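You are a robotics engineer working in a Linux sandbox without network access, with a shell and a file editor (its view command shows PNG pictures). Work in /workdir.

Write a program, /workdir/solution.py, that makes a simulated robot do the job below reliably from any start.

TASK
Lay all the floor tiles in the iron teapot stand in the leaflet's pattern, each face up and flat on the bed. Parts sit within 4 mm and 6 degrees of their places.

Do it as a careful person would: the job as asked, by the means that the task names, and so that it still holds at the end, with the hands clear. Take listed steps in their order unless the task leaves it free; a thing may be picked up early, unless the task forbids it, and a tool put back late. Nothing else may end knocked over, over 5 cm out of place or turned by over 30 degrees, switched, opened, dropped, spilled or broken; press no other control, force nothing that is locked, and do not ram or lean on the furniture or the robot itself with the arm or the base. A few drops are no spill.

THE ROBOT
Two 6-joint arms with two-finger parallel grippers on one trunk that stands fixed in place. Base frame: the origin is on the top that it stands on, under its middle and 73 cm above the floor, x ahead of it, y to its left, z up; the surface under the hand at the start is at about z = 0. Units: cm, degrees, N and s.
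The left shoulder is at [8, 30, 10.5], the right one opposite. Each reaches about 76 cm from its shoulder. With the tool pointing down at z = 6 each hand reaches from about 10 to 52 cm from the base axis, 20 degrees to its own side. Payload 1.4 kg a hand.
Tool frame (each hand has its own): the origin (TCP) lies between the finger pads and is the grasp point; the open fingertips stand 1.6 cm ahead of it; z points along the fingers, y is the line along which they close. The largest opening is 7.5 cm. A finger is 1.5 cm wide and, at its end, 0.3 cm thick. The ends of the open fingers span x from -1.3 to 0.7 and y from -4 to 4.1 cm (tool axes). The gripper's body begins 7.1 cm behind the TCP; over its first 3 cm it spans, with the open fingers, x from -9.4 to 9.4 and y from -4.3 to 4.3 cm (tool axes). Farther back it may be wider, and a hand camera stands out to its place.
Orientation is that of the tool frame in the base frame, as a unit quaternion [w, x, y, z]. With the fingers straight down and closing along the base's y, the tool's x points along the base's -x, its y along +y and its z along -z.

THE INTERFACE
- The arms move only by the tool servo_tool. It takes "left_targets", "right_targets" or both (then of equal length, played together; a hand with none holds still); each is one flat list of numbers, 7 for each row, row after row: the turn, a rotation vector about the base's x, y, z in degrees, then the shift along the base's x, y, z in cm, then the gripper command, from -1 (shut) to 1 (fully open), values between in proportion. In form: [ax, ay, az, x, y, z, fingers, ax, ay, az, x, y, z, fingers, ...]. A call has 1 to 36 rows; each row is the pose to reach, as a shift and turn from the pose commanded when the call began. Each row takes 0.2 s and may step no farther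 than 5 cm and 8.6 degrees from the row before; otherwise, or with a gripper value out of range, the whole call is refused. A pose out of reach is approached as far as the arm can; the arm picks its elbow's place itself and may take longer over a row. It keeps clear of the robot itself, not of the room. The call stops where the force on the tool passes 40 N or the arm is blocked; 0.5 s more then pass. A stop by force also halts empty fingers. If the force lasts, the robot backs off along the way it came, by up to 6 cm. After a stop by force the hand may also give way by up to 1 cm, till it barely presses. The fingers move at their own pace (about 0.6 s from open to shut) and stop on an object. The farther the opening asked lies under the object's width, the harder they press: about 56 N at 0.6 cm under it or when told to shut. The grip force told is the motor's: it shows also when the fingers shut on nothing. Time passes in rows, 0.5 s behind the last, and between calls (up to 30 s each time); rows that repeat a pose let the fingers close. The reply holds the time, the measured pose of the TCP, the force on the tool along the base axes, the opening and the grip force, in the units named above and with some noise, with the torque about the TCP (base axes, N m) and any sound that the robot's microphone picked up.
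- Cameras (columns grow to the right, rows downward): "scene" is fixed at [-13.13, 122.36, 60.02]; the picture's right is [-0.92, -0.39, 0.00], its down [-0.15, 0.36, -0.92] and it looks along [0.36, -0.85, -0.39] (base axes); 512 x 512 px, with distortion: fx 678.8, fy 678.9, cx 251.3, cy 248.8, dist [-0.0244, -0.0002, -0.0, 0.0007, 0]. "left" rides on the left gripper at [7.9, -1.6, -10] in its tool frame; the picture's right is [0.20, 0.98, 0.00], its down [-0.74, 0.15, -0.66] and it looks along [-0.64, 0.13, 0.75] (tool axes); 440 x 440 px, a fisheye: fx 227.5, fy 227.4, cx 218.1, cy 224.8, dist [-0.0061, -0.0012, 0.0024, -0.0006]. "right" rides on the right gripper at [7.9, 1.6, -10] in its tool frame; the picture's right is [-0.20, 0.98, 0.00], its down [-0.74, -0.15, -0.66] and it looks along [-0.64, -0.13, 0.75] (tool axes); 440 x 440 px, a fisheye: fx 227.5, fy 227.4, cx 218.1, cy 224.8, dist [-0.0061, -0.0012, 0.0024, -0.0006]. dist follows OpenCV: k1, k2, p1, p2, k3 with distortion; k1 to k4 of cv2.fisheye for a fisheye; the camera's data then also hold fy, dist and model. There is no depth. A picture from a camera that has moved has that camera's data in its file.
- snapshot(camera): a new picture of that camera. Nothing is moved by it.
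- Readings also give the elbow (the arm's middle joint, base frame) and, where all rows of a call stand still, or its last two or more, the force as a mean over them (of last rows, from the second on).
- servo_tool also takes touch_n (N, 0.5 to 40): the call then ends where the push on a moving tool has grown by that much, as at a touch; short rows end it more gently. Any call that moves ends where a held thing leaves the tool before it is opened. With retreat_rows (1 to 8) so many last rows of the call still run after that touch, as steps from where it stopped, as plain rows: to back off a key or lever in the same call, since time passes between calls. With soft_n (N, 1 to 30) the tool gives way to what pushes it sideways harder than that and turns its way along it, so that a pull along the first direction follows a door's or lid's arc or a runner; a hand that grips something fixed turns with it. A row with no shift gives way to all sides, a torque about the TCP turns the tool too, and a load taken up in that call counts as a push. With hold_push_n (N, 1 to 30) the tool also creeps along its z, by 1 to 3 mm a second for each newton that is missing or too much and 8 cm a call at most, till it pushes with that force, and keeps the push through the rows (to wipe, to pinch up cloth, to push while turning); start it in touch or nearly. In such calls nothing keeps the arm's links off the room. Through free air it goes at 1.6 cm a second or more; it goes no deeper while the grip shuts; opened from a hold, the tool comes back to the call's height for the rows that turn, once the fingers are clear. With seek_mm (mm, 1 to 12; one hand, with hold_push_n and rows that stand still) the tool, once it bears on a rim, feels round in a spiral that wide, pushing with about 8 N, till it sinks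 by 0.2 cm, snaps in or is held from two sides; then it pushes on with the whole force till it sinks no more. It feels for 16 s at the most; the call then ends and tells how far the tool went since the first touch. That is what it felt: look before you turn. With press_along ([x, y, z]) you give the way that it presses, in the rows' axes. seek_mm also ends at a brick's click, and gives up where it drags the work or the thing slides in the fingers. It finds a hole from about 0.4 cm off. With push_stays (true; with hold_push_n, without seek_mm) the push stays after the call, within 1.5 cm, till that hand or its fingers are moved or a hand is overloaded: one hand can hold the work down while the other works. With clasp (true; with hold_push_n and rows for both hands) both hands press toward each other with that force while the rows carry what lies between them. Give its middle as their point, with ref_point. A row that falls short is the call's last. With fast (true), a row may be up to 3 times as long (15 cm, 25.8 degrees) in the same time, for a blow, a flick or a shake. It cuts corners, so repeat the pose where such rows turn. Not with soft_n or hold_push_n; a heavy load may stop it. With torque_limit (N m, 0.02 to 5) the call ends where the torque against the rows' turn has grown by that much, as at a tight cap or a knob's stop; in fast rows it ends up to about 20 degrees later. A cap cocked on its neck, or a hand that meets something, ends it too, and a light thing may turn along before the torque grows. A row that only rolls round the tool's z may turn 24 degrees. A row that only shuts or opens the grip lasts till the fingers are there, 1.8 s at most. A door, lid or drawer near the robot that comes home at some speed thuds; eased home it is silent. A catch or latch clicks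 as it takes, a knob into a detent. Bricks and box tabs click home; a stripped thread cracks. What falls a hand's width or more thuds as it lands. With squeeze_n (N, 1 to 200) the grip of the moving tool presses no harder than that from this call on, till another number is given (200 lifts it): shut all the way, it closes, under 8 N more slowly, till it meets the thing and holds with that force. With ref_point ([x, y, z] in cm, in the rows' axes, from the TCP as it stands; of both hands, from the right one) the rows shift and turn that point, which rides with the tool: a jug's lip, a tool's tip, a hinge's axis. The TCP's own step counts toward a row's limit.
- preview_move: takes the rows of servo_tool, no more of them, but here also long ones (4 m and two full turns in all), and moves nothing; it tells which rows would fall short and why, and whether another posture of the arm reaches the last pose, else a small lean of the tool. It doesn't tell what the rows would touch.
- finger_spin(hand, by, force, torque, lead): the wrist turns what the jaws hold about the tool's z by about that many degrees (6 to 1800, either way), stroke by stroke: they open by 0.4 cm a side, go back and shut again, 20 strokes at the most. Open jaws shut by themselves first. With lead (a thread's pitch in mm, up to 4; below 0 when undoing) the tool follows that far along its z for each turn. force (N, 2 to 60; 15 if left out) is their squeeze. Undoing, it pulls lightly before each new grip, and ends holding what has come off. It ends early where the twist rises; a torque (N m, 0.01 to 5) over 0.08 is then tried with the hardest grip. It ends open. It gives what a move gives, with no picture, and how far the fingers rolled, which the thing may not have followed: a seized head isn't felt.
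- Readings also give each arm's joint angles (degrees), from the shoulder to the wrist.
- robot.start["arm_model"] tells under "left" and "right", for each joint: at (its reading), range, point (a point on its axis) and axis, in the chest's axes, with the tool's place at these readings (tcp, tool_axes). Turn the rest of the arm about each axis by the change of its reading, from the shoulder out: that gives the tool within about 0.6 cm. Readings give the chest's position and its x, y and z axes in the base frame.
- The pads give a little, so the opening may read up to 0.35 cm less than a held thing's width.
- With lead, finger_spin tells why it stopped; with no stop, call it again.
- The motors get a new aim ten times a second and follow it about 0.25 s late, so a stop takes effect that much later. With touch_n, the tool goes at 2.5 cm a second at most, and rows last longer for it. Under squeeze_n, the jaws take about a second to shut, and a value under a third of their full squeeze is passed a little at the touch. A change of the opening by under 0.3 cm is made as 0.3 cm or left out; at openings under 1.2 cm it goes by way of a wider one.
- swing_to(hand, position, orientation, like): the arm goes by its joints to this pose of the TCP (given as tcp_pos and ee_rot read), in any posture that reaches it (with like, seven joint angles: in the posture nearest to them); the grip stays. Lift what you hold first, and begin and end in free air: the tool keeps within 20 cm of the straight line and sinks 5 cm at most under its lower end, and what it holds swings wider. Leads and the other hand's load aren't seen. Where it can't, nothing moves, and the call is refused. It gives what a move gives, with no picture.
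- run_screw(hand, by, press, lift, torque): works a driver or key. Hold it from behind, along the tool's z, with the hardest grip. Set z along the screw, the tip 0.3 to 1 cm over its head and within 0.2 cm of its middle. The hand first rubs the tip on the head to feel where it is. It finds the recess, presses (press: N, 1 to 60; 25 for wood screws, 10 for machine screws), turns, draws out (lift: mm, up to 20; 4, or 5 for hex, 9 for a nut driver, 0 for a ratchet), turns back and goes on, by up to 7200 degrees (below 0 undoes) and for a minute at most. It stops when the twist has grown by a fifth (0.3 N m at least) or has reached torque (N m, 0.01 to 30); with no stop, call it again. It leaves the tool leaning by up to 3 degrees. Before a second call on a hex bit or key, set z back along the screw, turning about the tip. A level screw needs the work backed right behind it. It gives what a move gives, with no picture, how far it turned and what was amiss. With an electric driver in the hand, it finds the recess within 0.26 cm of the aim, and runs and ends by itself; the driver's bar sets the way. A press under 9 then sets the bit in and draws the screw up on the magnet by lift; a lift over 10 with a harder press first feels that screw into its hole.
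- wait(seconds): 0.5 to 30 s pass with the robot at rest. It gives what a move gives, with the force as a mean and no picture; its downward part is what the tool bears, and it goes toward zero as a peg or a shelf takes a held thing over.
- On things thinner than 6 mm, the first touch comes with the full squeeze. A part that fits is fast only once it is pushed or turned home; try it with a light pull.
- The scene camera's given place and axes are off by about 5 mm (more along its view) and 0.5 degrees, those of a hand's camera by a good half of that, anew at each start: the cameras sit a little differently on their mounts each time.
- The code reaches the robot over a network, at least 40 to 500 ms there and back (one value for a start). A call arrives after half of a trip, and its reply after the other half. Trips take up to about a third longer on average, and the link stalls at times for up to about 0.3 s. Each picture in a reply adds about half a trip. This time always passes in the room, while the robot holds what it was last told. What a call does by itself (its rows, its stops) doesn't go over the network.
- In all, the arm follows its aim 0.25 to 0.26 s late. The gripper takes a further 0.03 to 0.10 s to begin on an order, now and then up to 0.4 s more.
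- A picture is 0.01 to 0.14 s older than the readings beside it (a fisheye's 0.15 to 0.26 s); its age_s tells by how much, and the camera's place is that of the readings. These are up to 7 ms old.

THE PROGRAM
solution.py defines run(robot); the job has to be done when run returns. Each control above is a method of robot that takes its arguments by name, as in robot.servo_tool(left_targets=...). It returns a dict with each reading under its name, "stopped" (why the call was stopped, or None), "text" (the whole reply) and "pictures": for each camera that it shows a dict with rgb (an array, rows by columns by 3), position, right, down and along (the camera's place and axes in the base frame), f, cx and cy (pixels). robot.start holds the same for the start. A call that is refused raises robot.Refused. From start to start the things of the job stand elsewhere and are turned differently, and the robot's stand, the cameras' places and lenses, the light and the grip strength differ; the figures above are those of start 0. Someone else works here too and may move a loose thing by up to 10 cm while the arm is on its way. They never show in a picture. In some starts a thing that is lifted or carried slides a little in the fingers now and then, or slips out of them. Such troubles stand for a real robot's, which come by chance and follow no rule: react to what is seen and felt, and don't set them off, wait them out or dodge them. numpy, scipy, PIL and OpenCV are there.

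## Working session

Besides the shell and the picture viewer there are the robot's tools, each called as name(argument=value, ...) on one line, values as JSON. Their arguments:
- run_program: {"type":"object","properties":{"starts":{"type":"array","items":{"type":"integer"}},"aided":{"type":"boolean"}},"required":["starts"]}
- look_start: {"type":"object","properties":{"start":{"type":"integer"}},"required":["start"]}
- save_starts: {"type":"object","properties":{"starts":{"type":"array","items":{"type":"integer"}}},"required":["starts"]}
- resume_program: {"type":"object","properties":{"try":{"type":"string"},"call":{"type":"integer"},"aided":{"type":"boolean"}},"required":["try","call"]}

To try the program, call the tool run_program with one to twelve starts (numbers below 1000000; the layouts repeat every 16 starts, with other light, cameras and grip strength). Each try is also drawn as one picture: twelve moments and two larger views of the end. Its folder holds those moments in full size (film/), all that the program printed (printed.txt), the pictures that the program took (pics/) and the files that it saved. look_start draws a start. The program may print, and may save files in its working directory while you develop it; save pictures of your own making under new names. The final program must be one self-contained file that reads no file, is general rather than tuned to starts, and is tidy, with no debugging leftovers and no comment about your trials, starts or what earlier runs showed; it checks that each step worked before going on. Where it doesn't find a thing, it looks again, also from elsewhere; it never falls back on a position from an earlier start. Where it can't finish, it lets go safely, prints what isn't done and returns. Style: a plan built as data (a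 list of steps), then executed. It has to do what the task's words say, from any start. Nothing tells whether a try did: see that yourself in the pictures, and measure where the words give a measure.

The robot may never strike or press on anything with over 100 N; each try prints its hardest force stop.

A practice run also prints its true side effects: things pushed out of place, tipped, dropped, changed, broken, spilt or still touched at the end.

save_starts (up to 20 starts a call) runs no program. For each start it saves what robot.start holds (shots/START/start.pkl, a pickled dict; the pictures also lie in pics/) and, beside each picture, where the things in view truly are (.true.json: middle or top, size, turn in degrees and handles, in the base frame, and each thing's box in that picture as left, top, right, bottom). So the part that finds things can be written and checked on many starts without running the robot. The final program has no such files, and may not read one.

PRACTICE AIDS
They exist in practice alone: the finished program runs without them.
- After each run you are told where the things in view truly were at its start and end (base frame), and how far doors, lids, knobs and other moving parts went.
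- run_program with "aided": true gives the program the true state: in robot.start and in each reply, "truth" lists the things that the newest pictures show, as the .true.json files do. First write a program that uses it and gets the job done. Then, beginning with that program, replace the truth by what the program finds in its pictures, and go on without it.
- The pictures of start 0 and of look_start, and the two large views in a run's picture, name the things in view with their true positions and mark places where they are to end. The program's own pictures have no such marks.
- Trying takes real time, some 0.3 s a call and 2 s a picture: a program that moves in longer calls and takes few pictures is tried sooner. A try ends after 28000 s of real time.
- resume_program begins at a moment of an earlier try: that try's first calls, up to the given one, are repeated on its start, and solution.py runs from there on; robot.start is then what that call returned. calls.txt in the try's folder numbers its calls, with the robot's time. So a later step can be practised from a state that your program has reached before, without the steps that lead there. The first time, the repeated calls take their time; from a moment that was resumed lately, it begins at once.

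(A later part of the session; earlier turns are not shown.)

View /workdir/runs/042_start306/film.png

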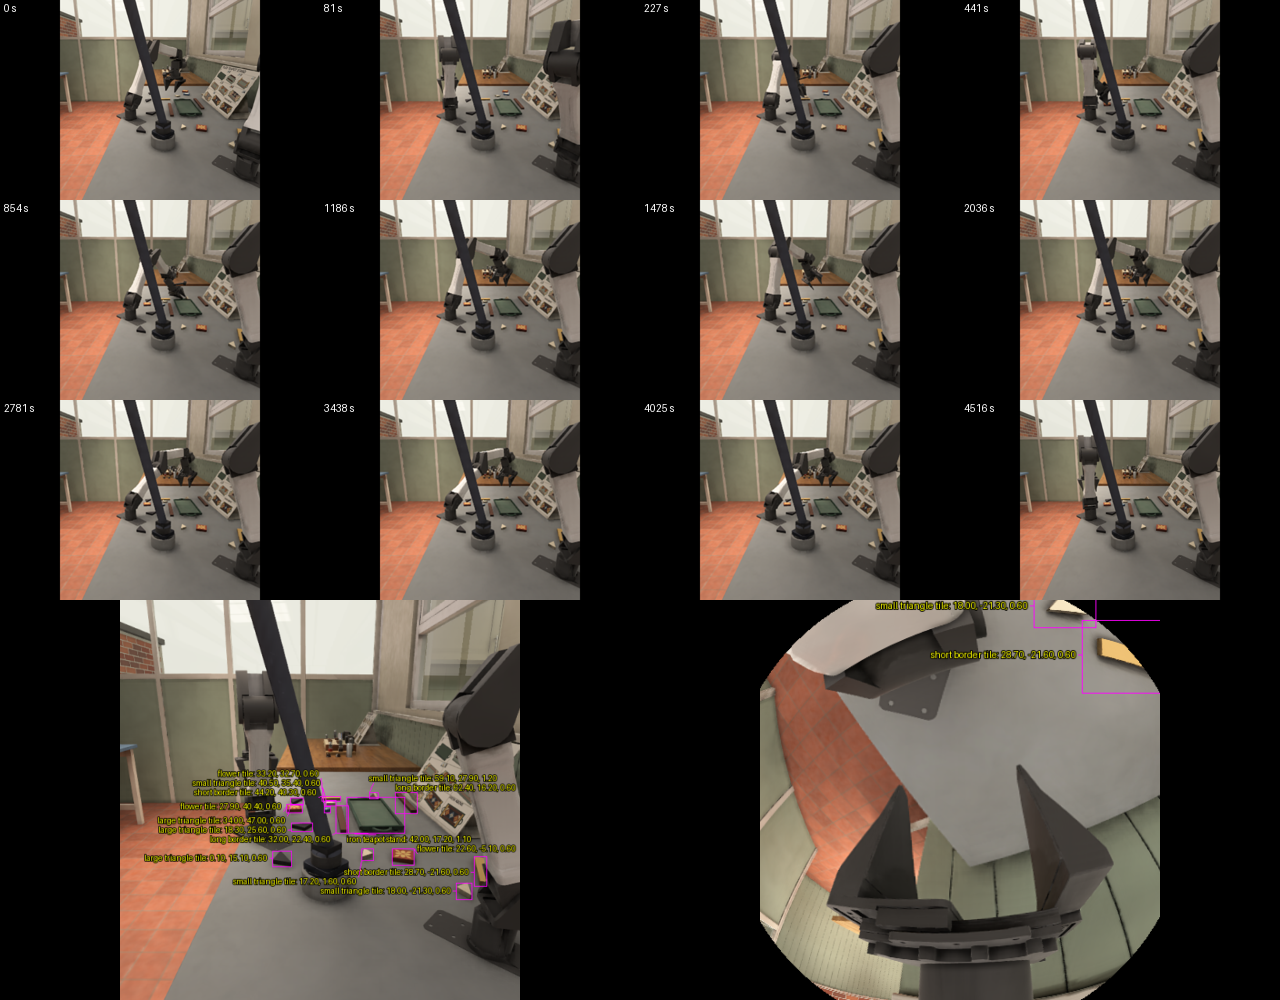

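```bash
cd /workdir && cat src/70_choices.py
```

```text
# ------------------------------------------------------------------------------------ choosing

BITE = 0.32  # how far the visible fingertips reach down a tile's side
BODY_ZONE = 19  # as far ahead as this, the robot's own body may be in a hand's way
BY_POLE = 98  # an arm that turns inward by more degrees has to squeeze past the pole
FAR_OUT, FULL_STRETCH = 69, 74.5  # distances from an arm's foot
SLACKS = (1.6, 1.1, 0.7)  # how much wider than a tile the fingers open, as room allows
STEP_BACK = shift(6 * Z)  # where the hands wait before and after passing a tile
RUN_UP, NUDGE_GAP = 1.0, 0.45  # a push and a nudge begin this far behind a tile
DRAG_OPENING = 3.0
# The hand's tilts, in degrees.
UPRIGHT = (0, 12, -12)
SLANTED = (*UPRIGHT, 25, -25, 35, -35, 43)
LEANS = (0, 57, -57)
STAND_OFFS = [(7, 0), (8, 20), (12, 35), (22, 45), (35, 55)]  # distances and tilts to look from
PUSHING = (-35, -20, 0, 20, 35, 45, 52, 58, 62, 64, 66, 68)


@dataclass(frozen=True)
class Grip:
    """A way to pinch a tile: across its width, or from a triangle's tip to its long side."""
    arm: Arm
    degrees: int
    tilt: int
    height: float

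    def pose(self):
        """The hand in the tile's frame."""
        depth = BITE if self.tilt in UPRIGHT else 1.3 * BITE
        return level(0, 0, self.degrees * DEG, self.height * (1 - depth / THICK)) @ turn(-self.tilt * DEG * Y)

    def same_as(self, other, kind):
        turned = wrap((self.degrees - other.degrees) * DEG, kind.period)
        return (self.arm, self.tilt) == (other.arm, other.tilt) and abs(turned) < DEG


@dataclass
class Carry:
    """A tile is taken with one grip and set down so that the hand has the other at the goal."""
    tile: Thing
    take: Grip
    leave: Grip
    goal: np.ndarray
    cost: float


@dataclass
class Push:
    """The fingers move from a pose along a stroke, and a thing with them."""
    thing: Thing
    arm: Arm
    start: np.ndarray
    stroke: np.ndarray
    manner: tuple = ()


def width_of(kind):
    return np.ptp(kind.outline[:, 1])


def second_hold(kind, first):
    """Given a hand's pose in the frame of a tile that it holds from the back, that of the other hand."""
    side = np.sign(first[0, 0])
    if len(kind.outline) == 3:  # by its faces, at the short side where the first hand leaves room
        middle = kind.outline[::2].mean(0) * [side, 1]
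        return level(*middle, (270 - 45 * side) * DEG, THICK / 2) @ turn(90 * side * DEG * X) @ shift(-0.9 * Z)
    beside = level(-2.2, 0, 0) if kind.proper in BORDERS else level(0, 0, 90 * DEG)
    return level(0, 0, flatten(first)[2]) @ beside @ turn(np.pi * Y) @ shift(-0.8 * Z)


def ways_out(hand):
    """The poses that draw the fingers from under a leaning tile."""
    away = 4 * hand[:3, 2] * [1, 1, 0.25]
    return shift(away) @ hand, shift(away + 6 * Z) @ hand


class Chooser:
    """Works out which hand can do what."""

    def __init__(self, world, mover):
        self.world, self.mover = world, mover
        self.table = np.array([(0, 0), *(arm.base[:2] for arm in world.arms)])
        self.setbacks, self.random = 0, np.random.default_rng(0)

    def whim(self):
        """A chance addition to a cost, so that a choice that keeps failing gives way to another."""
        return self.random.uniform(0, max(0, self.setbacks - 1))

    def note_table(self):
        """Wherever a thing has lain there is table, and in between too."""
        self.table = np.vstack([self.table, *map(self.world.outline, [self.world.stand, *self.world.loose()])])

    def is_free(self, outline, thing, margin):
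        """Whether an outline lies on the table, with a margin to all but the thing."""
        world = self.world
        others = [world.outline(other) for other in world.things if thing not in (other, other.bearer)]
        if thing is not world.stand:
            others.append(placed(HANDLES, world.pose(world.stand)))
        return (outside(faces(self.table), outline).max() < 2 and self.from_leaflet(outline) > margin
                and all(gap(outline, other) > margin for other in others)
                and all(gap(outline, foot) > margin - 0.6 for foot in FEET))

    def from_leaflet(self, outline):
        leaflet = self.world.leaflet
        return np.inf if leaflet is None else gap(outline, apply(leaflet, LEAFLET[[0, 3, 5, 2]])[:, :2])

    def reach_of(self, frame):
        return min(apart(frame, shift(arm.base)) for arm in self.world.arms)

    def slacks(self, grip, kind, frame, room):
        """By how much wider than the tile the fingers can open there, the most first."""
        q = self.mover.joints_for(grip.arm, frame @ grip.pose())
        return (more for more in SLACKS if room(q, width_of(kind) + more + 0.3) > 0)

    def grips(self, kind, frame, ignore, tilts=UPRIGHT):
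        """The possible grips on a tile that lies at the frame, each with its cost."""
        found = {}
        for arm in self.world.arms:
            room = self.mover.gauge(arm, ignore)
            for degrees, tilt in product(range(0, 360, 90 if kind.period < 2 else 180), tilts):
                grip = Grip(arm, degrees, tilt, kind.height)
                low, high = (self.mover.joints_for(arm, hand)
                             for hand in (frame @ grip.pose(), above(arm, frame @ grip.pose())))
                slack = low is not None and next(self.slacks(grip, kind, frame, room), 0)
                if slack and room(high, OPEN) > 0:
                    strain = max(0, 50 - low[2] / DEG) / 10 + max(0, abs(low[5]) / DEG - 100) / 10
                    found[grip] = abs(tilt) / 8 + strain - slack + apart(frame, shift(arm.base)) / 30
        return found

    def grips_on(self, tile, tilts=UPRIGHT):
        """The grips that can take a tile from where it lies, each with its cost."""
        frame, opening = self.world.pose(tile), width_of(tile.kind) + SLACKS[-1]
        return {grip: cost + 2 * tile.failures[grip] + self.whim()
                for grip, cost in self.grips(tile.kind, frame, [tile], tilts).items()
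                if tile.failures[grip] < 2 and (
                    frame[0, 3] > BODY_ZONE or self.mover.gets_to(grip.arm, opening, frame @ grip.pose()))}

    def grips_in(self, slot, offset=0):
        """The grips that can leave a tile in a slot, were the stand shifted by the offset."""
        stand = self.world.stand
        laid = [tile for tile in self.world.tiles if tile.bearer]
        return self.grips(slot.kind, self.world.pose(stand) @ shift(offset) @ slot.pose, [stand, *laid])

    def out_of_reach(self, offset=0):
        return [slot for slot in PATTERN if not (self.world.tile_in(slot) or self.grips_in(slot, offset))]

    @staticmethod
    def carries(tile, takes, leaves, goal):
        return [Carry(tile, take, leave, goal, takes[take] + leaves[leave])
                for take, leave in product(takes, leaves) if take.same_as(leave, tile.kind)]

    def into(self, slot, tiles):
        """The easiest way to carry one of the tiles straight into the slot, or None."""
        leaves = self.grips_in(slot)
        return cheapest([carry for tile in tiles
                         for carry in self.carries(tile, self.grips_on(tile), leaves, slot.pose)])

    def spots(self, tile, pairs):
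        """Free spots on the table for a tile, those first that are handiest for one of the pairs of arms."""
        here, low, high = self.world.pose(tile)[:2, 3], self.table.min(0), self.table.max(0)

        def bother(spot):
            stretch = min(max(abs(norm(spot - arm.base[:2]) - 29) for arm in pair) for pair in pairs)
            return max(stretch, 6) + 0.15 * norm(spot - here) + max(0, BODY_ZONE - spot[0]) + self.whim()
        grid = np.mgrid[low[0]:high[0]:2.5, low[1]:high[1]:2.5].reshape(2, -1).T if pairs else []
        return (spot for spot in sorted(grid, key=bother)[:300] if self.is_free(spot + rectangle(2, 2), tile, 2))

    def aside(self, tile, takes, wanted=None):
        """A way to a free spot from which the tile can be taken upright, by a wanted grip if given."""
        kind, here = tile.kind, self.world.pose(tile)
        for spot in self.spots(tile, {(take.arm, grip.arm) for take in takes for grip in wanted or takes}):
            found = []
            for yaw in np.arange(0, kind.period - DEG, 30 * DEG):
                goal = level(*spot, flatten(here)[2] + yaw)
                if self.is_free(placed(kind.outline, goal), tile, 2):
                    leaves = self.grips(kind, goal, [tile], {0} | {take.tilt for take in takes})
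                    upright = {grip: cost for grip, cost in leaves.items() if grip.tilt in UPRIGHT}
                    onward = cheapest(self.carries(tile, upright, wanted or upright, None))
                    found += [replace(carry, cost=carry.cost + onward.cost)
                              for carry in self.carries(tile, takes, leaves, goal) if onward]
            if found:
                return cheapest(found)
        return None

    def meeting(self, tile, holds):
        """The pose in the air between the arms in which both hands hold a tile most easily."""
        rooms = {arm: self.mover.gauge(arm, [tile]) for arm in holds}

        def ease(frame, arm):
            near, back = (self.mover.joints_for(arm, frame @ holds[arm] @ step) for step in (ORIGIN, STEP_BACK))
            if min(rooms[arm](q, OPEN) for q in (near, back)) < 1:
                return -np.inf
            return -(1 / (near - JOINT_LOW) + 1 / (JOINT_HIGH - near)).sum()
        across = sum(arm.side * hold[:3, 2] for arm, hold in holds.items())
        facing = turn(unit(np.cross(across, Y)) * np.arccos(unit(across) @ Y))
        frames = [level(ahead, aside, yaw * DEG, 18) @ turn(spin * DEG * Y) @ facing for ahead, aside, yaw, spin
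                  in product((22, 28, 34), (0, 8, -8), (0, 30, -30), range(0, 360, 20))]
        return max(frames, key=lambda frame: min(ease(frame, arm) for arm in holds))

    def leaning(self, tile, hold):
        """A pose of the hand from which the overturned tile in it falls on its back, or None."""
        arm, back = tile.bearer, tile.back * Y if tile.back else Z
        hanging = ORIGIN if tile.back else inv(hold)
        lean = min((turn(angle * DEG * X) @ hanging for angle in LEANS), key=lambda lean: lean[2, :3] @ back)
        corners = apply(lean, tile.kind.corners)
        foot = np.r_[corners.mean(0)[:2], corners[:, 2].min()]
        ground = (corners - foot)[ConvexHull(corners[:, :2]).vertices, :2]
        room = self.mover.gauge(arm, [tile])
        for spot in self.spots(tile, [(arm,)]) if lean[2, :3] @ back < -0.5 else ():
            for frame in (level(*spot, yaw * DEG) for yaw in self.random.permutation(12) * 30):
                hand = frame @ shift(-foot) @ lean @ hold
                way = hand, *ways_out(hand)
                if (self.is_free(placed(ground, frame), tile, 1.2)
                        and all(room(self.mover.joints_for(arm, stop), arm.opening + 1) > 0 for stop in way)
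                        and self.mover.gets_to(arm, arm.grip, *way)):
                    return hand
        return None

    def awkwardness(self, frame):
        """How badly a tile lies there: near or far, close to the robot's body or behind the leaflet."""
        way_home = np.array([frame[:2, 3], self.nearest_arms(frame[:3, 3])[0].base[:2]])
        return (abs(self.reach_of(frame) - 29) + 2 * max(0, self.reach_of(frame) - FAR_OUT)
                + max(0, BODY_ZONE - frame[0, 3]) + 2 * max(0, 7 - self.from_leaflet(way_home)))

    def strokes(self, tile):
        """The ways to push a tile that are free and of use: their cost, where to begin and the stroke."""
        outline, here = self.world.outline(tile), self.world.pose(tile)
        cramped = self.reach_of(here) < BY_FOOT
        lengths, asides = ((1.5, 2.8, 4.0), (0, 0.7, -0.7, 1.3, -1.3)) if cramped else ((1.5, 4.0), (0,))
        for angle, length in product(np.arange(16) * np.pi / 8, lengths):
            along, across = level(0, 0, angle)[:3, :2].T
            there = shift(length * along) @ here
            if self.reach_of(there) > max(self.reach_of(here), FAR_OUT) or not all(
                    self.is_free(outline + part * length * along[:2], tile, margin)
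                    for part, margin in [(0.4, -0.1), (0.8, -0.1), (1.2, 0.5)]):
                continue
            cost = self.awkwardness(there) - 3 * bool(self.grips(tile.kind, there, [tile], SLANTED))
            for aside in asides:
                behind = outline.mean(0) + (aside * across - np.arange(0, 13, 0.1)[:, None] * along)[:, :2]
                depth = outside(faces(outline), behind)
                tip = behind[np.argmax(depth > RUN_UP)]
                tip += np.clip(self.reach_of(level(*tip, 0)) - FULL_STRETCH, 0, 0.6) * along[:2]
                if depth[0] < -0.4 and cost < self.awkwardness(here) + 0.5 + 0.3 * self.setbacks:
                    yield cost + aside ** 2 + self.whim(), tip, (RUN_UP + length) * along

    def push(self, tile):
        """The easiest push that frees a tile for the fingers or brings it nearer, or None."""
        rooms = {arm: self.mover.gauge(arm, [tile], from_robot=0.5) for arm in self.world.arms}
        options = []
        for (cost, tip, stroke), manner in product(self.strokes(tile), product(rooms, PUSHING, (0, 85, -85))):
            (arm, tilt, roll), across = manner, unit(np.cross(Z, stroke))
            cost += abs(tilt / 45) ** 3 + abs(roll) / 500 + 2 * tile.failures[arm] + 4 * tile.failures[manner]
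            for veer in (0, 18, -18, 35, -35):
                start = (level(*tip, bearing(tip - arm.base[:2]) + veer * DEG, 0.9)
                         @ turn(-tilt * DEG * Y) @ turn(roll * DEG * Z))
                slant = across @ start[:3, 2] / start[2, 2]  # the fingers meet the tile above their tips
                start = shift(-0.5 * slant * across) @ start
                options.append((cost + abs(veer) / 40, Push(tile, arm, start, stroke, manner)))
        found = []
        for cost, push in sorted(options, key=itemgetter(0)):
            q = self.mover.joints_for(push.arm, push.start) if len(found) < 150 else None
            if rooms[push.arm](q, 0) > -1:
                way = [shift(part * push.stroke) @ push.start for part in (0, 0.5, 1)]
                way += [above(push.arm, hand) for hand in way[::2]]
                tight = -min(0, *(rooms[push.arm](self.mover.joints_for(push.arm, hand), 0) for hand in way))
                strain = max(0, 33 - q[2] / DEG) / 4 + max(0, q[0] / DEG - BY_POLE) / 3
                if tight < 1:
                    found.append((cost + 6 * tight + strain, push))
        return next((push for _, push in sorted(found, key=itemgetter(0))
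                     if self.mover.gets_to(push.arm, 0, push.start, shift(push.stroke) @ push.start)), None)

    def nudge(self, tile, wishes):
        """The first wish, a length to push by and a side of the tile, that has room as a push; or None."""
        frame = self.world.pose(tile)
        rooms = {arm: self.mover.gauge(arm) for arm in self.nearest_arms(frame[:3, 3])}
        for length, (a, b, normal) in wishes:
            middle = apply(frame, np.r_[(a + b) / 2, tile.kind.height])
            normal = unit(frame[:3, :3] @ normal * [1, 1, 0])
            for floor, tilt, arm, side in product(FLOORS, UPRIGHT, rooms, (90, -90)):
                start = (level(*(middle + 0.8 * normal)[:2], bearing(normal) + side * DEG, floor + 0.4)
                         @ turn(tilt * DEG * Y))
                if floor < middle[2] - 0.6 and all(rooms[arm](self.mover.joints_for(arm, hand), 0) > 0
                                                   for hand in (start, above(arm, start))):
                    return Push(tile, arm, start, -(NUDGE_GAP + length) * normal)
        return None

    def squaring(self, tile, goal):
        """A nudge flat on a side of a laid tile, which turns and shifts it toward its goal; or None."""
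        ends = sides(placed(tile.kind.outline, inv(self.world.pose(tile)) @ goal))
        wishes = [((a + b - c - d) @ normal[:2] / 2, (a, b, normal))
                  for (a, b, _), (c, d, normal) in zip(sides(tile.kind.outline), ends)]
        return self.nudge(tile, sorted((wish for wish in wishes if wish[0] > -0.05), key=lambda wish: -wish[0]))

    def drag(self, tile, goal):
        """The push of one fingertip on top of a laid tile that shifts it to its goal, or None."""
        middle, stroke = self.world.outline(tile).mean(0), (goal - self.world.pose(tile))[:3, 3]
        rooms = {arm: self.mover.gauge(arm) for arm in self.nearest_arms(goal[:3, 3])}
        for tilt, arm, side in product(UPRIGHT, rooms, (1, -1)):
            side *= np.sign(np.cross(stroke, goal[:3, 3] - arm.base)[2])  # the lesser turn of the wrist first
            start = (level(*middle, bearing(stroke) + 90 * side * DEG, BED + THICK + 0.4) @ turn(tilt * DEG * Y)
                     @ turn(8 * side * DEG * X) @ shift(side * DRAG_OPENING / 2 * Y))
            if all(rooms[arm](self.mover.joints_for(arm, hand), DRAG_OPENING) > 0
                   for hand in (start, above(arm, start))):
                return Push(tile, arm, start, stroke)
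        return None

    def clearing(self, tile):
        """The nudge that gives a fallen tile the most room, or None."""
        world = self.world
        others = [world.outline(other) for other in world.tiles if other is not tile]
        others += [placed(part, world.pose(world.stand)) for part, top in RELIEF if top > BED]

        def cost(wish):
            length, (_, _, normal) = wish
            there = placed(tile.kind.outline, world.pose(tile) @ shift((0.15 - length) * normal))
            return 0.1 * (length + self.whim()) - min(1.2, *(gap(there, other) for other in others))
        return self.nudge(tile, sorted(product(np.arange(0.3, 3, 0.2), sides(tile.kind.outline)), key=cost))

    def tow(self):
        """The push on the stand's rim or on a laid border that brings most slots within reach, or None."""
        stand = self.world.stand
        borders = [slot.pose[:3, 3] for slot in PATTERN if slot.kind in BORDERS and self.world.tile_in(slot)]
        walls = [side for side in sides(WITHIN_BORDERS[::-1]) if any(side[2] @ at < -1 for at in borders)]
        walls += [*sides(STAND_INSIDE[::-1]), *sides(STAND_OUTSIDE)]

        @cache
        def cost(*offset):
            there = self.world.pose(stand) @ shift(offset)
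            return (len(self.out_of_reach(0.7 * np.array(offset))) + 0.02 * self.reach_of(there)
                    + 0.1 * norm(offset) - 1.5 * self.is_free(placed(STAND_OUTSIDE, there), stand, 1))
        return self.nudge(stand, sorted(product((2.0, 4.0), walls), key=lambda wish: cost(*-wish[0] * wish[1][2])))

    def way_in(self, slot):
        """Where a tile is to enter its slot, clear of its neighbours."""
        world = self.world
        stand, outline = world.pose(world.stand), placed(slot.kind.outline, slot.aim)
        others = [placed(tile.kind.outline, inv(stand) @ world.pose(tile)) for tile in world.laid]
        others = [other for other in others + RIM_PARTS if gap(outline, other) < 0.9]

        def cost(offset):
            tight = [max(0.0, 0.27 - gap(outline + offset, other)) for other in others]
            return 6 * norm(tight) ** 2 + norm(offset) ** 2
        best = minimize(cost, np.zeros(2), method="Powell", options={"xtol": 0.01}).x
        return stand @ shift([*best.clip(-0.6, 0.6), slot.mouth - BED]) @ slot.aim

    def nearest_arms(self, point):
        return sorted(self.world.arms, key=lambda arm: abs(norm(point - arm.base) - 30))

    def viewpoints(self, point):
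        """Arms and postures from which a camera sees the point, the nearest first."""
        rooms = {arm: self.mover.gauge(arm) for arm in self.nearest_arms(point)}
        for aside, (distance, tilt), arm, roll in product((0, 7, -7), STAND_OFFS, rooms, (0, 70, -70)):
            hand = (level(*point[:2], bearing(point - arm.base), point[2]) @ shift(aside * Y)
                    @ turn(-tilt * DEG * Y) @ turn(roll * DEG * Z) @ shift([3, 0, distance]))
            q = self.mover.joints_for(arm, hand)
            if (rooms[arm](q, OPEN) > 0.5 and q[0] < BY_POLE * DEG
                    and not self.world.is_hidden(point, hand @ arm.mount)):
                yield arm, hand


def cheapest(carries):
    return min(carries, key=lambda carry: carry.cost, default=None)
```

```bash
cd /workdir && ls runs/042_start306/pics/*.png | sed 's/.*\///' | sort -n | tr '\n' ' ' | sed 's/_left.png/L/g; s/_right.png/R/g' | cut -c1-1500; echo; sed -n '1,5p;200,215p' runs/042_start306/calls.txt; cat src/20_things.py
```

```text
000L 000R 000_scene.png 012L 015L 017L 020L 022L 024L 027L 029L 032L 034L 038R 041R 043R 046R 048R 050R 053R 055R 058R 060R 066L 070L 073L 077L 080L 084L 094L 100L 111L 115L 125L 131L 142L 148L 159L 164L 174L 179L 190L 196L 208L 212L 223L 228L 238L 243L 254L 259L 271L 277L 281L 289L 301L 305L 319L 323L 336L 340L 353L 357L 367L 372L 375L 380L 384L 387L 390L 393L 397L 400L 405L 417L 424L 429L 441L 447L 452L 461L 467L 470L 473L 476L 479L 482L 488L 491L 494L 497L 500L 505L 509L 512L 515L 518L 523L 526L 529L 533L 536L 541L 544L 547L 550L 553L 559L 562L 565L 568L 571L 576L 579L 582L 585L 589L 592L 597L 600L 603L 606L 609L 615L 618L 621L 624L 627L 632L 635L 638L 641L 644L 650L 653L 656L 659L 662L 667L 670L 673L 676L 679L 685L 688L 691L 694L 697L 700L 705L 708L 711L 714L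 717L 723L 726L 729L 732L 735L 740L 743L 746L 749L 752L 758L 761L 764L 767L 770L 775L 778L 781L 784L 787L 793L 796L 799L 802L 805L 808L 813L 816L 819L 822L 825L 830L 834L 837L 840L 843L 848L 851L 854L 857L 860L 865L 868L 872L 875L 878L 883L 886L 889L 892L 895L 900L 903L 906L 909L 912L 915L 921L 924L 927L 930L 933L 938L 941L 944L 947L 950L 955L 958L 961L 965L 968L 973L 976L 979L 982L 985L 990L 993L 996L 999L 1002L 1007L 1011L 1014L 1017L 1020L 1023L 1028L 1031L 1034L 1037L 1040L 1045L 1048L 1051L 1054L 1057L 1063L 1066L 1069L 1072L 1075L 1080L 1083L 1086L 1089L 1092L 1097L 1100L 1103L 1106L 1109L 1115L 1118L 1121L 1124L 1127L 1130L 1135L 1138L 1141L 1144L 1147L 1152L 1155L 1158L 1161L 1164L 1169L 1173L 1176L 1179L 1182

1 2.5 s servo_tool
2 8.7 s servo_tool
3 14.9 s servo_tool
4 17.3 s servo_tool
5 23.5 s servo_tool
200 414.8 s servo_tool
201 415.6 s servo_tool
202 417.8 s servo_tool
203 417.9 s snapshot
204 420.1 s servo_tool
205 422.1 s servo_tool
206 422.5 s preview_move
207 426.3 s servo_tool
208 426.4 s snapshot
209 429.0 s servo_tool
210 435.2 s servo_tool
211 436.8 s servo_tool
212 437.6 s servo_tool
213 438.4 s servo_tool
214 439.4 s servo_tool
215 441.4 s servo_tool

# ------------------------------------------------------------------------------------ the things

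THICK, BEVEL, BED, RIM = 1.2, 0.04, 1.42, 2.1
FLOORS = (0, THICK, BED, RIM, BED + THICK)  # the heights that things may rest at
STAND_OUTSIDE, STAND_INSIDE = rectangle(27.65, 13.25), rectangle(26.1, 11.7)
HANDLES, WITHIN_BORDERS = rectangle(32.9, 7.0), rectangle(21.7, 7.3)
TABLE, GREEN, WARM, LIGHT, DARK, BLUE, OTHER, BEIGE = range(8)  # what a pixel's colour looks like
BACK_TONE = (0.12, 0.22, 0.02)


class Edges:
    """Points along a thing's edges, with the normals of the two faces that meet there."""

    def __init__(self, lines):
        rows = [(a + at * unit(b - a), unit(b - a), first, second, weight, number)
                for number, (a, b, first, second, weight) in enumerate(lines)
                for at in np.linspace(0.25, norm(b - a) - 0.25, int(6 + 1.5 * norm(b - a)))]
        self.points, self.along, self.first, self.second, self.weight, self.line = map(
            np.array, zip(*rows))
        self.column = np.unique(self.points[:, :2].round(3), axis=0, return_inverse=True)[1].ravel()


def wall_edges(outline, low, high, low_weight):
    for a, b, normal in sides(outline):
        yield np.r_[a, high], np.r_[b, high], Z, normal, 1.0
        yield np.r_[a, low], np.r_[b, low], normal, normal, low_weight


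@dataclass(eq=False)
class Kind:
    """A kind of thing. Its tone is its brightness, warmth and greenness beside the table."""
    name: str
    outline: np.ndarray
    period: float
    colour: int
    tone: tuple
    height: float = THICK
    edges: Edges = None
    roof: tuple = (1, 1, 1)  # the share of its height at one end, in the middle and at the other end
    proper: "Kind" = None  # what an overturned tile is when it lies face up

    def __post_init__(self):
        outline, height = self.outline, self.height
        self.proper, self.radius = self.proper or self, norm(outline, axis=1).max()
        corners = self.roofed(raised(np.vstack([outline, outline * [0, 1]]), 0, height))
        self.corners, self.solid = corners[ConvexHull(corners).vertices], faces(corners)
        edges = self.edges = self.edges or Edges(wall_edges(outline, 0.05, height - 0.03, 0.5))
        edges.points, ahead = self.roofed(edges.points), self.roofed(edges.points + 0.01 * edges.along)
        edges.along = unit(ahead - edges.points)
        self.inset = edges.points - 0.25 * edges.second if height == THICK else None
        self.border = edges.points[edges.weight == 1]
        self.ring = np.vstack([np.linspace([*a, 0], [*b, 0], int(norm(b - a)) + 3) + 1.5 * normal
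                               for a, b, normal in sides(outline)])
        grid = np.mgrid[-1:1:12j, -1:1:12j].reshape(2, -1).T * outline.max(0)
        self.top = self.roofed(raised(grid[outside(faces(outline), grid) < -0.25], height))

    def roofed(self, points):
        share = np.interp(points[:, 0] / self.outline[:, 0].max(), [-1, 0, 1], self.roof)
        return np.c_[points[:, :2], share * points[:, 2]]

    def overturned(self):
        """The kinds that a tile makes when it lies on its face or stands on a side."""
        yield replace(self, name=f"{self.name} on its face", colour=BEIGE, tone=BACK_TONE, edges=None,
                      outline=self.outline - BEVEL * np.sign(self.outline))
        length, width = np.ptp(self.outline, axis=0)
        ways = [(length, width, (1, 1, 1))]
        if len(self.outline) == 3:
            ways = [(length, width, (0, 1, 0)), (length / 2 ** 0.5, width / 2 ** 0.5, (2, 1, 0))]
        for foot, height, roof in ways:
            yield replace(self, name=f"{self.name} on its edge", outline=rectangle(foot, THICK),
                          period=2 * np.pi, height=height, edges=None, roof=roof)

    def lies_flat(self, frame, floor):
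        return abs(apply(frame, raised(self.outline, 0))[:, 2] - floor).max() < 0.35

    def turned_like(self, frame, other):
        """Of the poses that look the same as the frame, the one nearest to the other."""
        yaw = flatten(inv(frame) @ other)[2]
        return frame @ level(0, 0, yaw - wrap(yaw, self.period))


STAND = Kind("stand", STAND_OUTSIDE, np.pi, GREEN, (-0.08, -0.02, 0.12), RIM,
             Edges([*wall_edges(STAND_OUTSIDE, 0.95, 2.06, 0.2),
                    *wall_edges(STAND_INSIDE[::-1], BED, 2.06, 0.2)]))
LONG = Kind("long border", rectangle(21.5, 2.1), np.pi, WARM, (-0.43, 0.49, -0.09))
SHORT = Kind("short border", rectangle(11.5, 2.1), np.pi, WARM, (0.17, 0.6, 0.12))
SMALL = Kind("small triangle", triangle(4.9), 2 * np.pi, LIGHT, (0.39, 0.16, 0.02))
LARGE = Kind("large triangle", triangle(6.9), 2 * np.pi, DARK, (-0.68, 0.0, -0.04))
RED_FLOWER = Kind("red flower", rectangle(4.98, 4.98), np.pi / 2, WARM, (-0.12, 0.78, -0.06))
BLUE_FLOWER = Kind("blue flower", rectangle(4.98, 4.98), np.pi / 2, BLUE, (0.05, -0.25, 0.0))
BORDERS = (LONG, SHORT)
TILES = (*BORDERS, SMALL, RED_FLOWER, LARGE, BLUE_FLOWER)
RIM_PARTS = [np.array([a, b, d, c])
             for (a, b, _), (c, d, _) in zip(sides(STAND_OUTSIDE), sides(STAND_INSIDE))]
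RIM_SOLIDS = [faces(raised(part, 0.95, 2.0)) for part in RIM_PARTS]
# The stand as seen from above: outlines with their heights.
RELIEF = [(STAND_OUTSIDE, BED), *((part, RIM) for part in RIM_PARTS),
          *((rectangle(2.7, 7.0) + [x, 0], RIM) for x in (-15.1, 15.1))]
STAND_SOLIDS = [faces(raised(outline, 0, top)) for outline, top in RELIEF]

# The leaflet leans back from its front edge, which is its x axis. The wall is behind its foot.
LEAFLET = np.array([[x, y, z] for x in (-21, 21) for y, z in [(0, 0), (15.3, 26.5), (19.3, 0)]])
LEAFLET_PICTURES = np.array(list(product((-13.2, 0, 13.3), (0.16, 0.44, 0.73))))

# Where the robot stands on the table, and the ends of the pole between its arms.
FEET = [rectangle(10, 10), *(rectangle(7, 20) + [6, y] for y in (30, -30))]
POLE = np.array([(-1.2, 0, 10.5), (-15.9, 0, 54.5)])
POLE_SOLID = faces(np.vstack([end + raised(rectangle(4, 4), 0) for end in POLE]))

# Tiles are set this far outward of their places, to leave room for those that follow.
LEEWAY = {LONG: (0, 0.04), SHORT: (0.04, 0), SMALL: (0.11, 0.09), RED_FLOWER: (0.11, 0),
          LARGE: (0.07, 0.1), BLUE_FLOWER: (0, 0)}


@dataclass(eq=False)
class Slot:
    """A tile's place in the stand."""
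    kind: Kind
    x: float
    y: float
    degrees: float

    def __post_init__(self):
        self.pose = level(self.x, self.y, self.degrees * DEG, BED)
        self.aim = shift([*np.sign([self.x, self.y]) * LEEWAY[self.kind], 0]) @ self.pose
        self.mouth = RIM if self.kind in BORDERS else BED + THICK  # the top of its surround

    def __str__(self):
        return f"{self.kind.name} at ({self.x}, {self.y})"


# The pattern as the leaflet shows it, in the order of its steps and in the stand's frame.
PATTERN = [
    Slot(LONG, 0, 4.7, 0), Slot(LONG, 0, -4.7, 0),
    Slot(SHORT, 11.9, 0, 90), Slot(SHORT, -11.9, 0, 90),
    Slot(SMALL, 9.885, 2.685, -45), Slot(SMALL, 9.885, -2.685, -135),
    Slot(SMALL, -9.885, 2.685, 45), Slot(SMALL, -9.885, -2.685, 135),
    Slot(RED_FLOWER, 7.2, 0, 45), Slot(RED_FLOWER, -7.2, 0, 45),
    Slot(LARGE, 3.6, 1.82, 180), Slot(LARGE, 3.6, -1.82, 0),
    Slot(LARGE, -3.6, 1.82, 180), Slot(LARGE, -3.6, -1.82, 0),
    Slot(BLUE_FLOWER, 0, 0, 45),
]
NEEDED = Counter(slot.kind for slot in PATTERN)
```

```bash
cd /workdir && cat > sh.py <<'E'
import sys, glob, cv2, numpy as np
run = sys.argv[1]; ns = sys.argv[2].split(',')
cols = int(sys.argv[3]) if len(sys.argv) > 3 else 5
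ims = []
for n in ns:
    f = glob.glob(f'runs/{run}/pics/{int(n):03d}_*.png')[0]
    im = cv2.imread(f)[40:360, 50:390]
    im = (255*(im/255.)**0.7).astype(np.uint8).copy()
    cv2.putText(im, n, (3, 16), 0, .6, (255,255,255), 2); ims.append(im)
while len(ims) % cols: ims.append(0*ims[0])
cv2.imwrite('v/a.png', np.vstack([np.hstack(ims[i:i+cols]) for i in range(0, len(ims), cols)]))
E
python3 sh.py 042_start306 277,281,289,301,305,319,323,336,340,353,357,367,372,375,405,417,424,429,441,447,452,461,467,470,473
```

```text
(no output)
```

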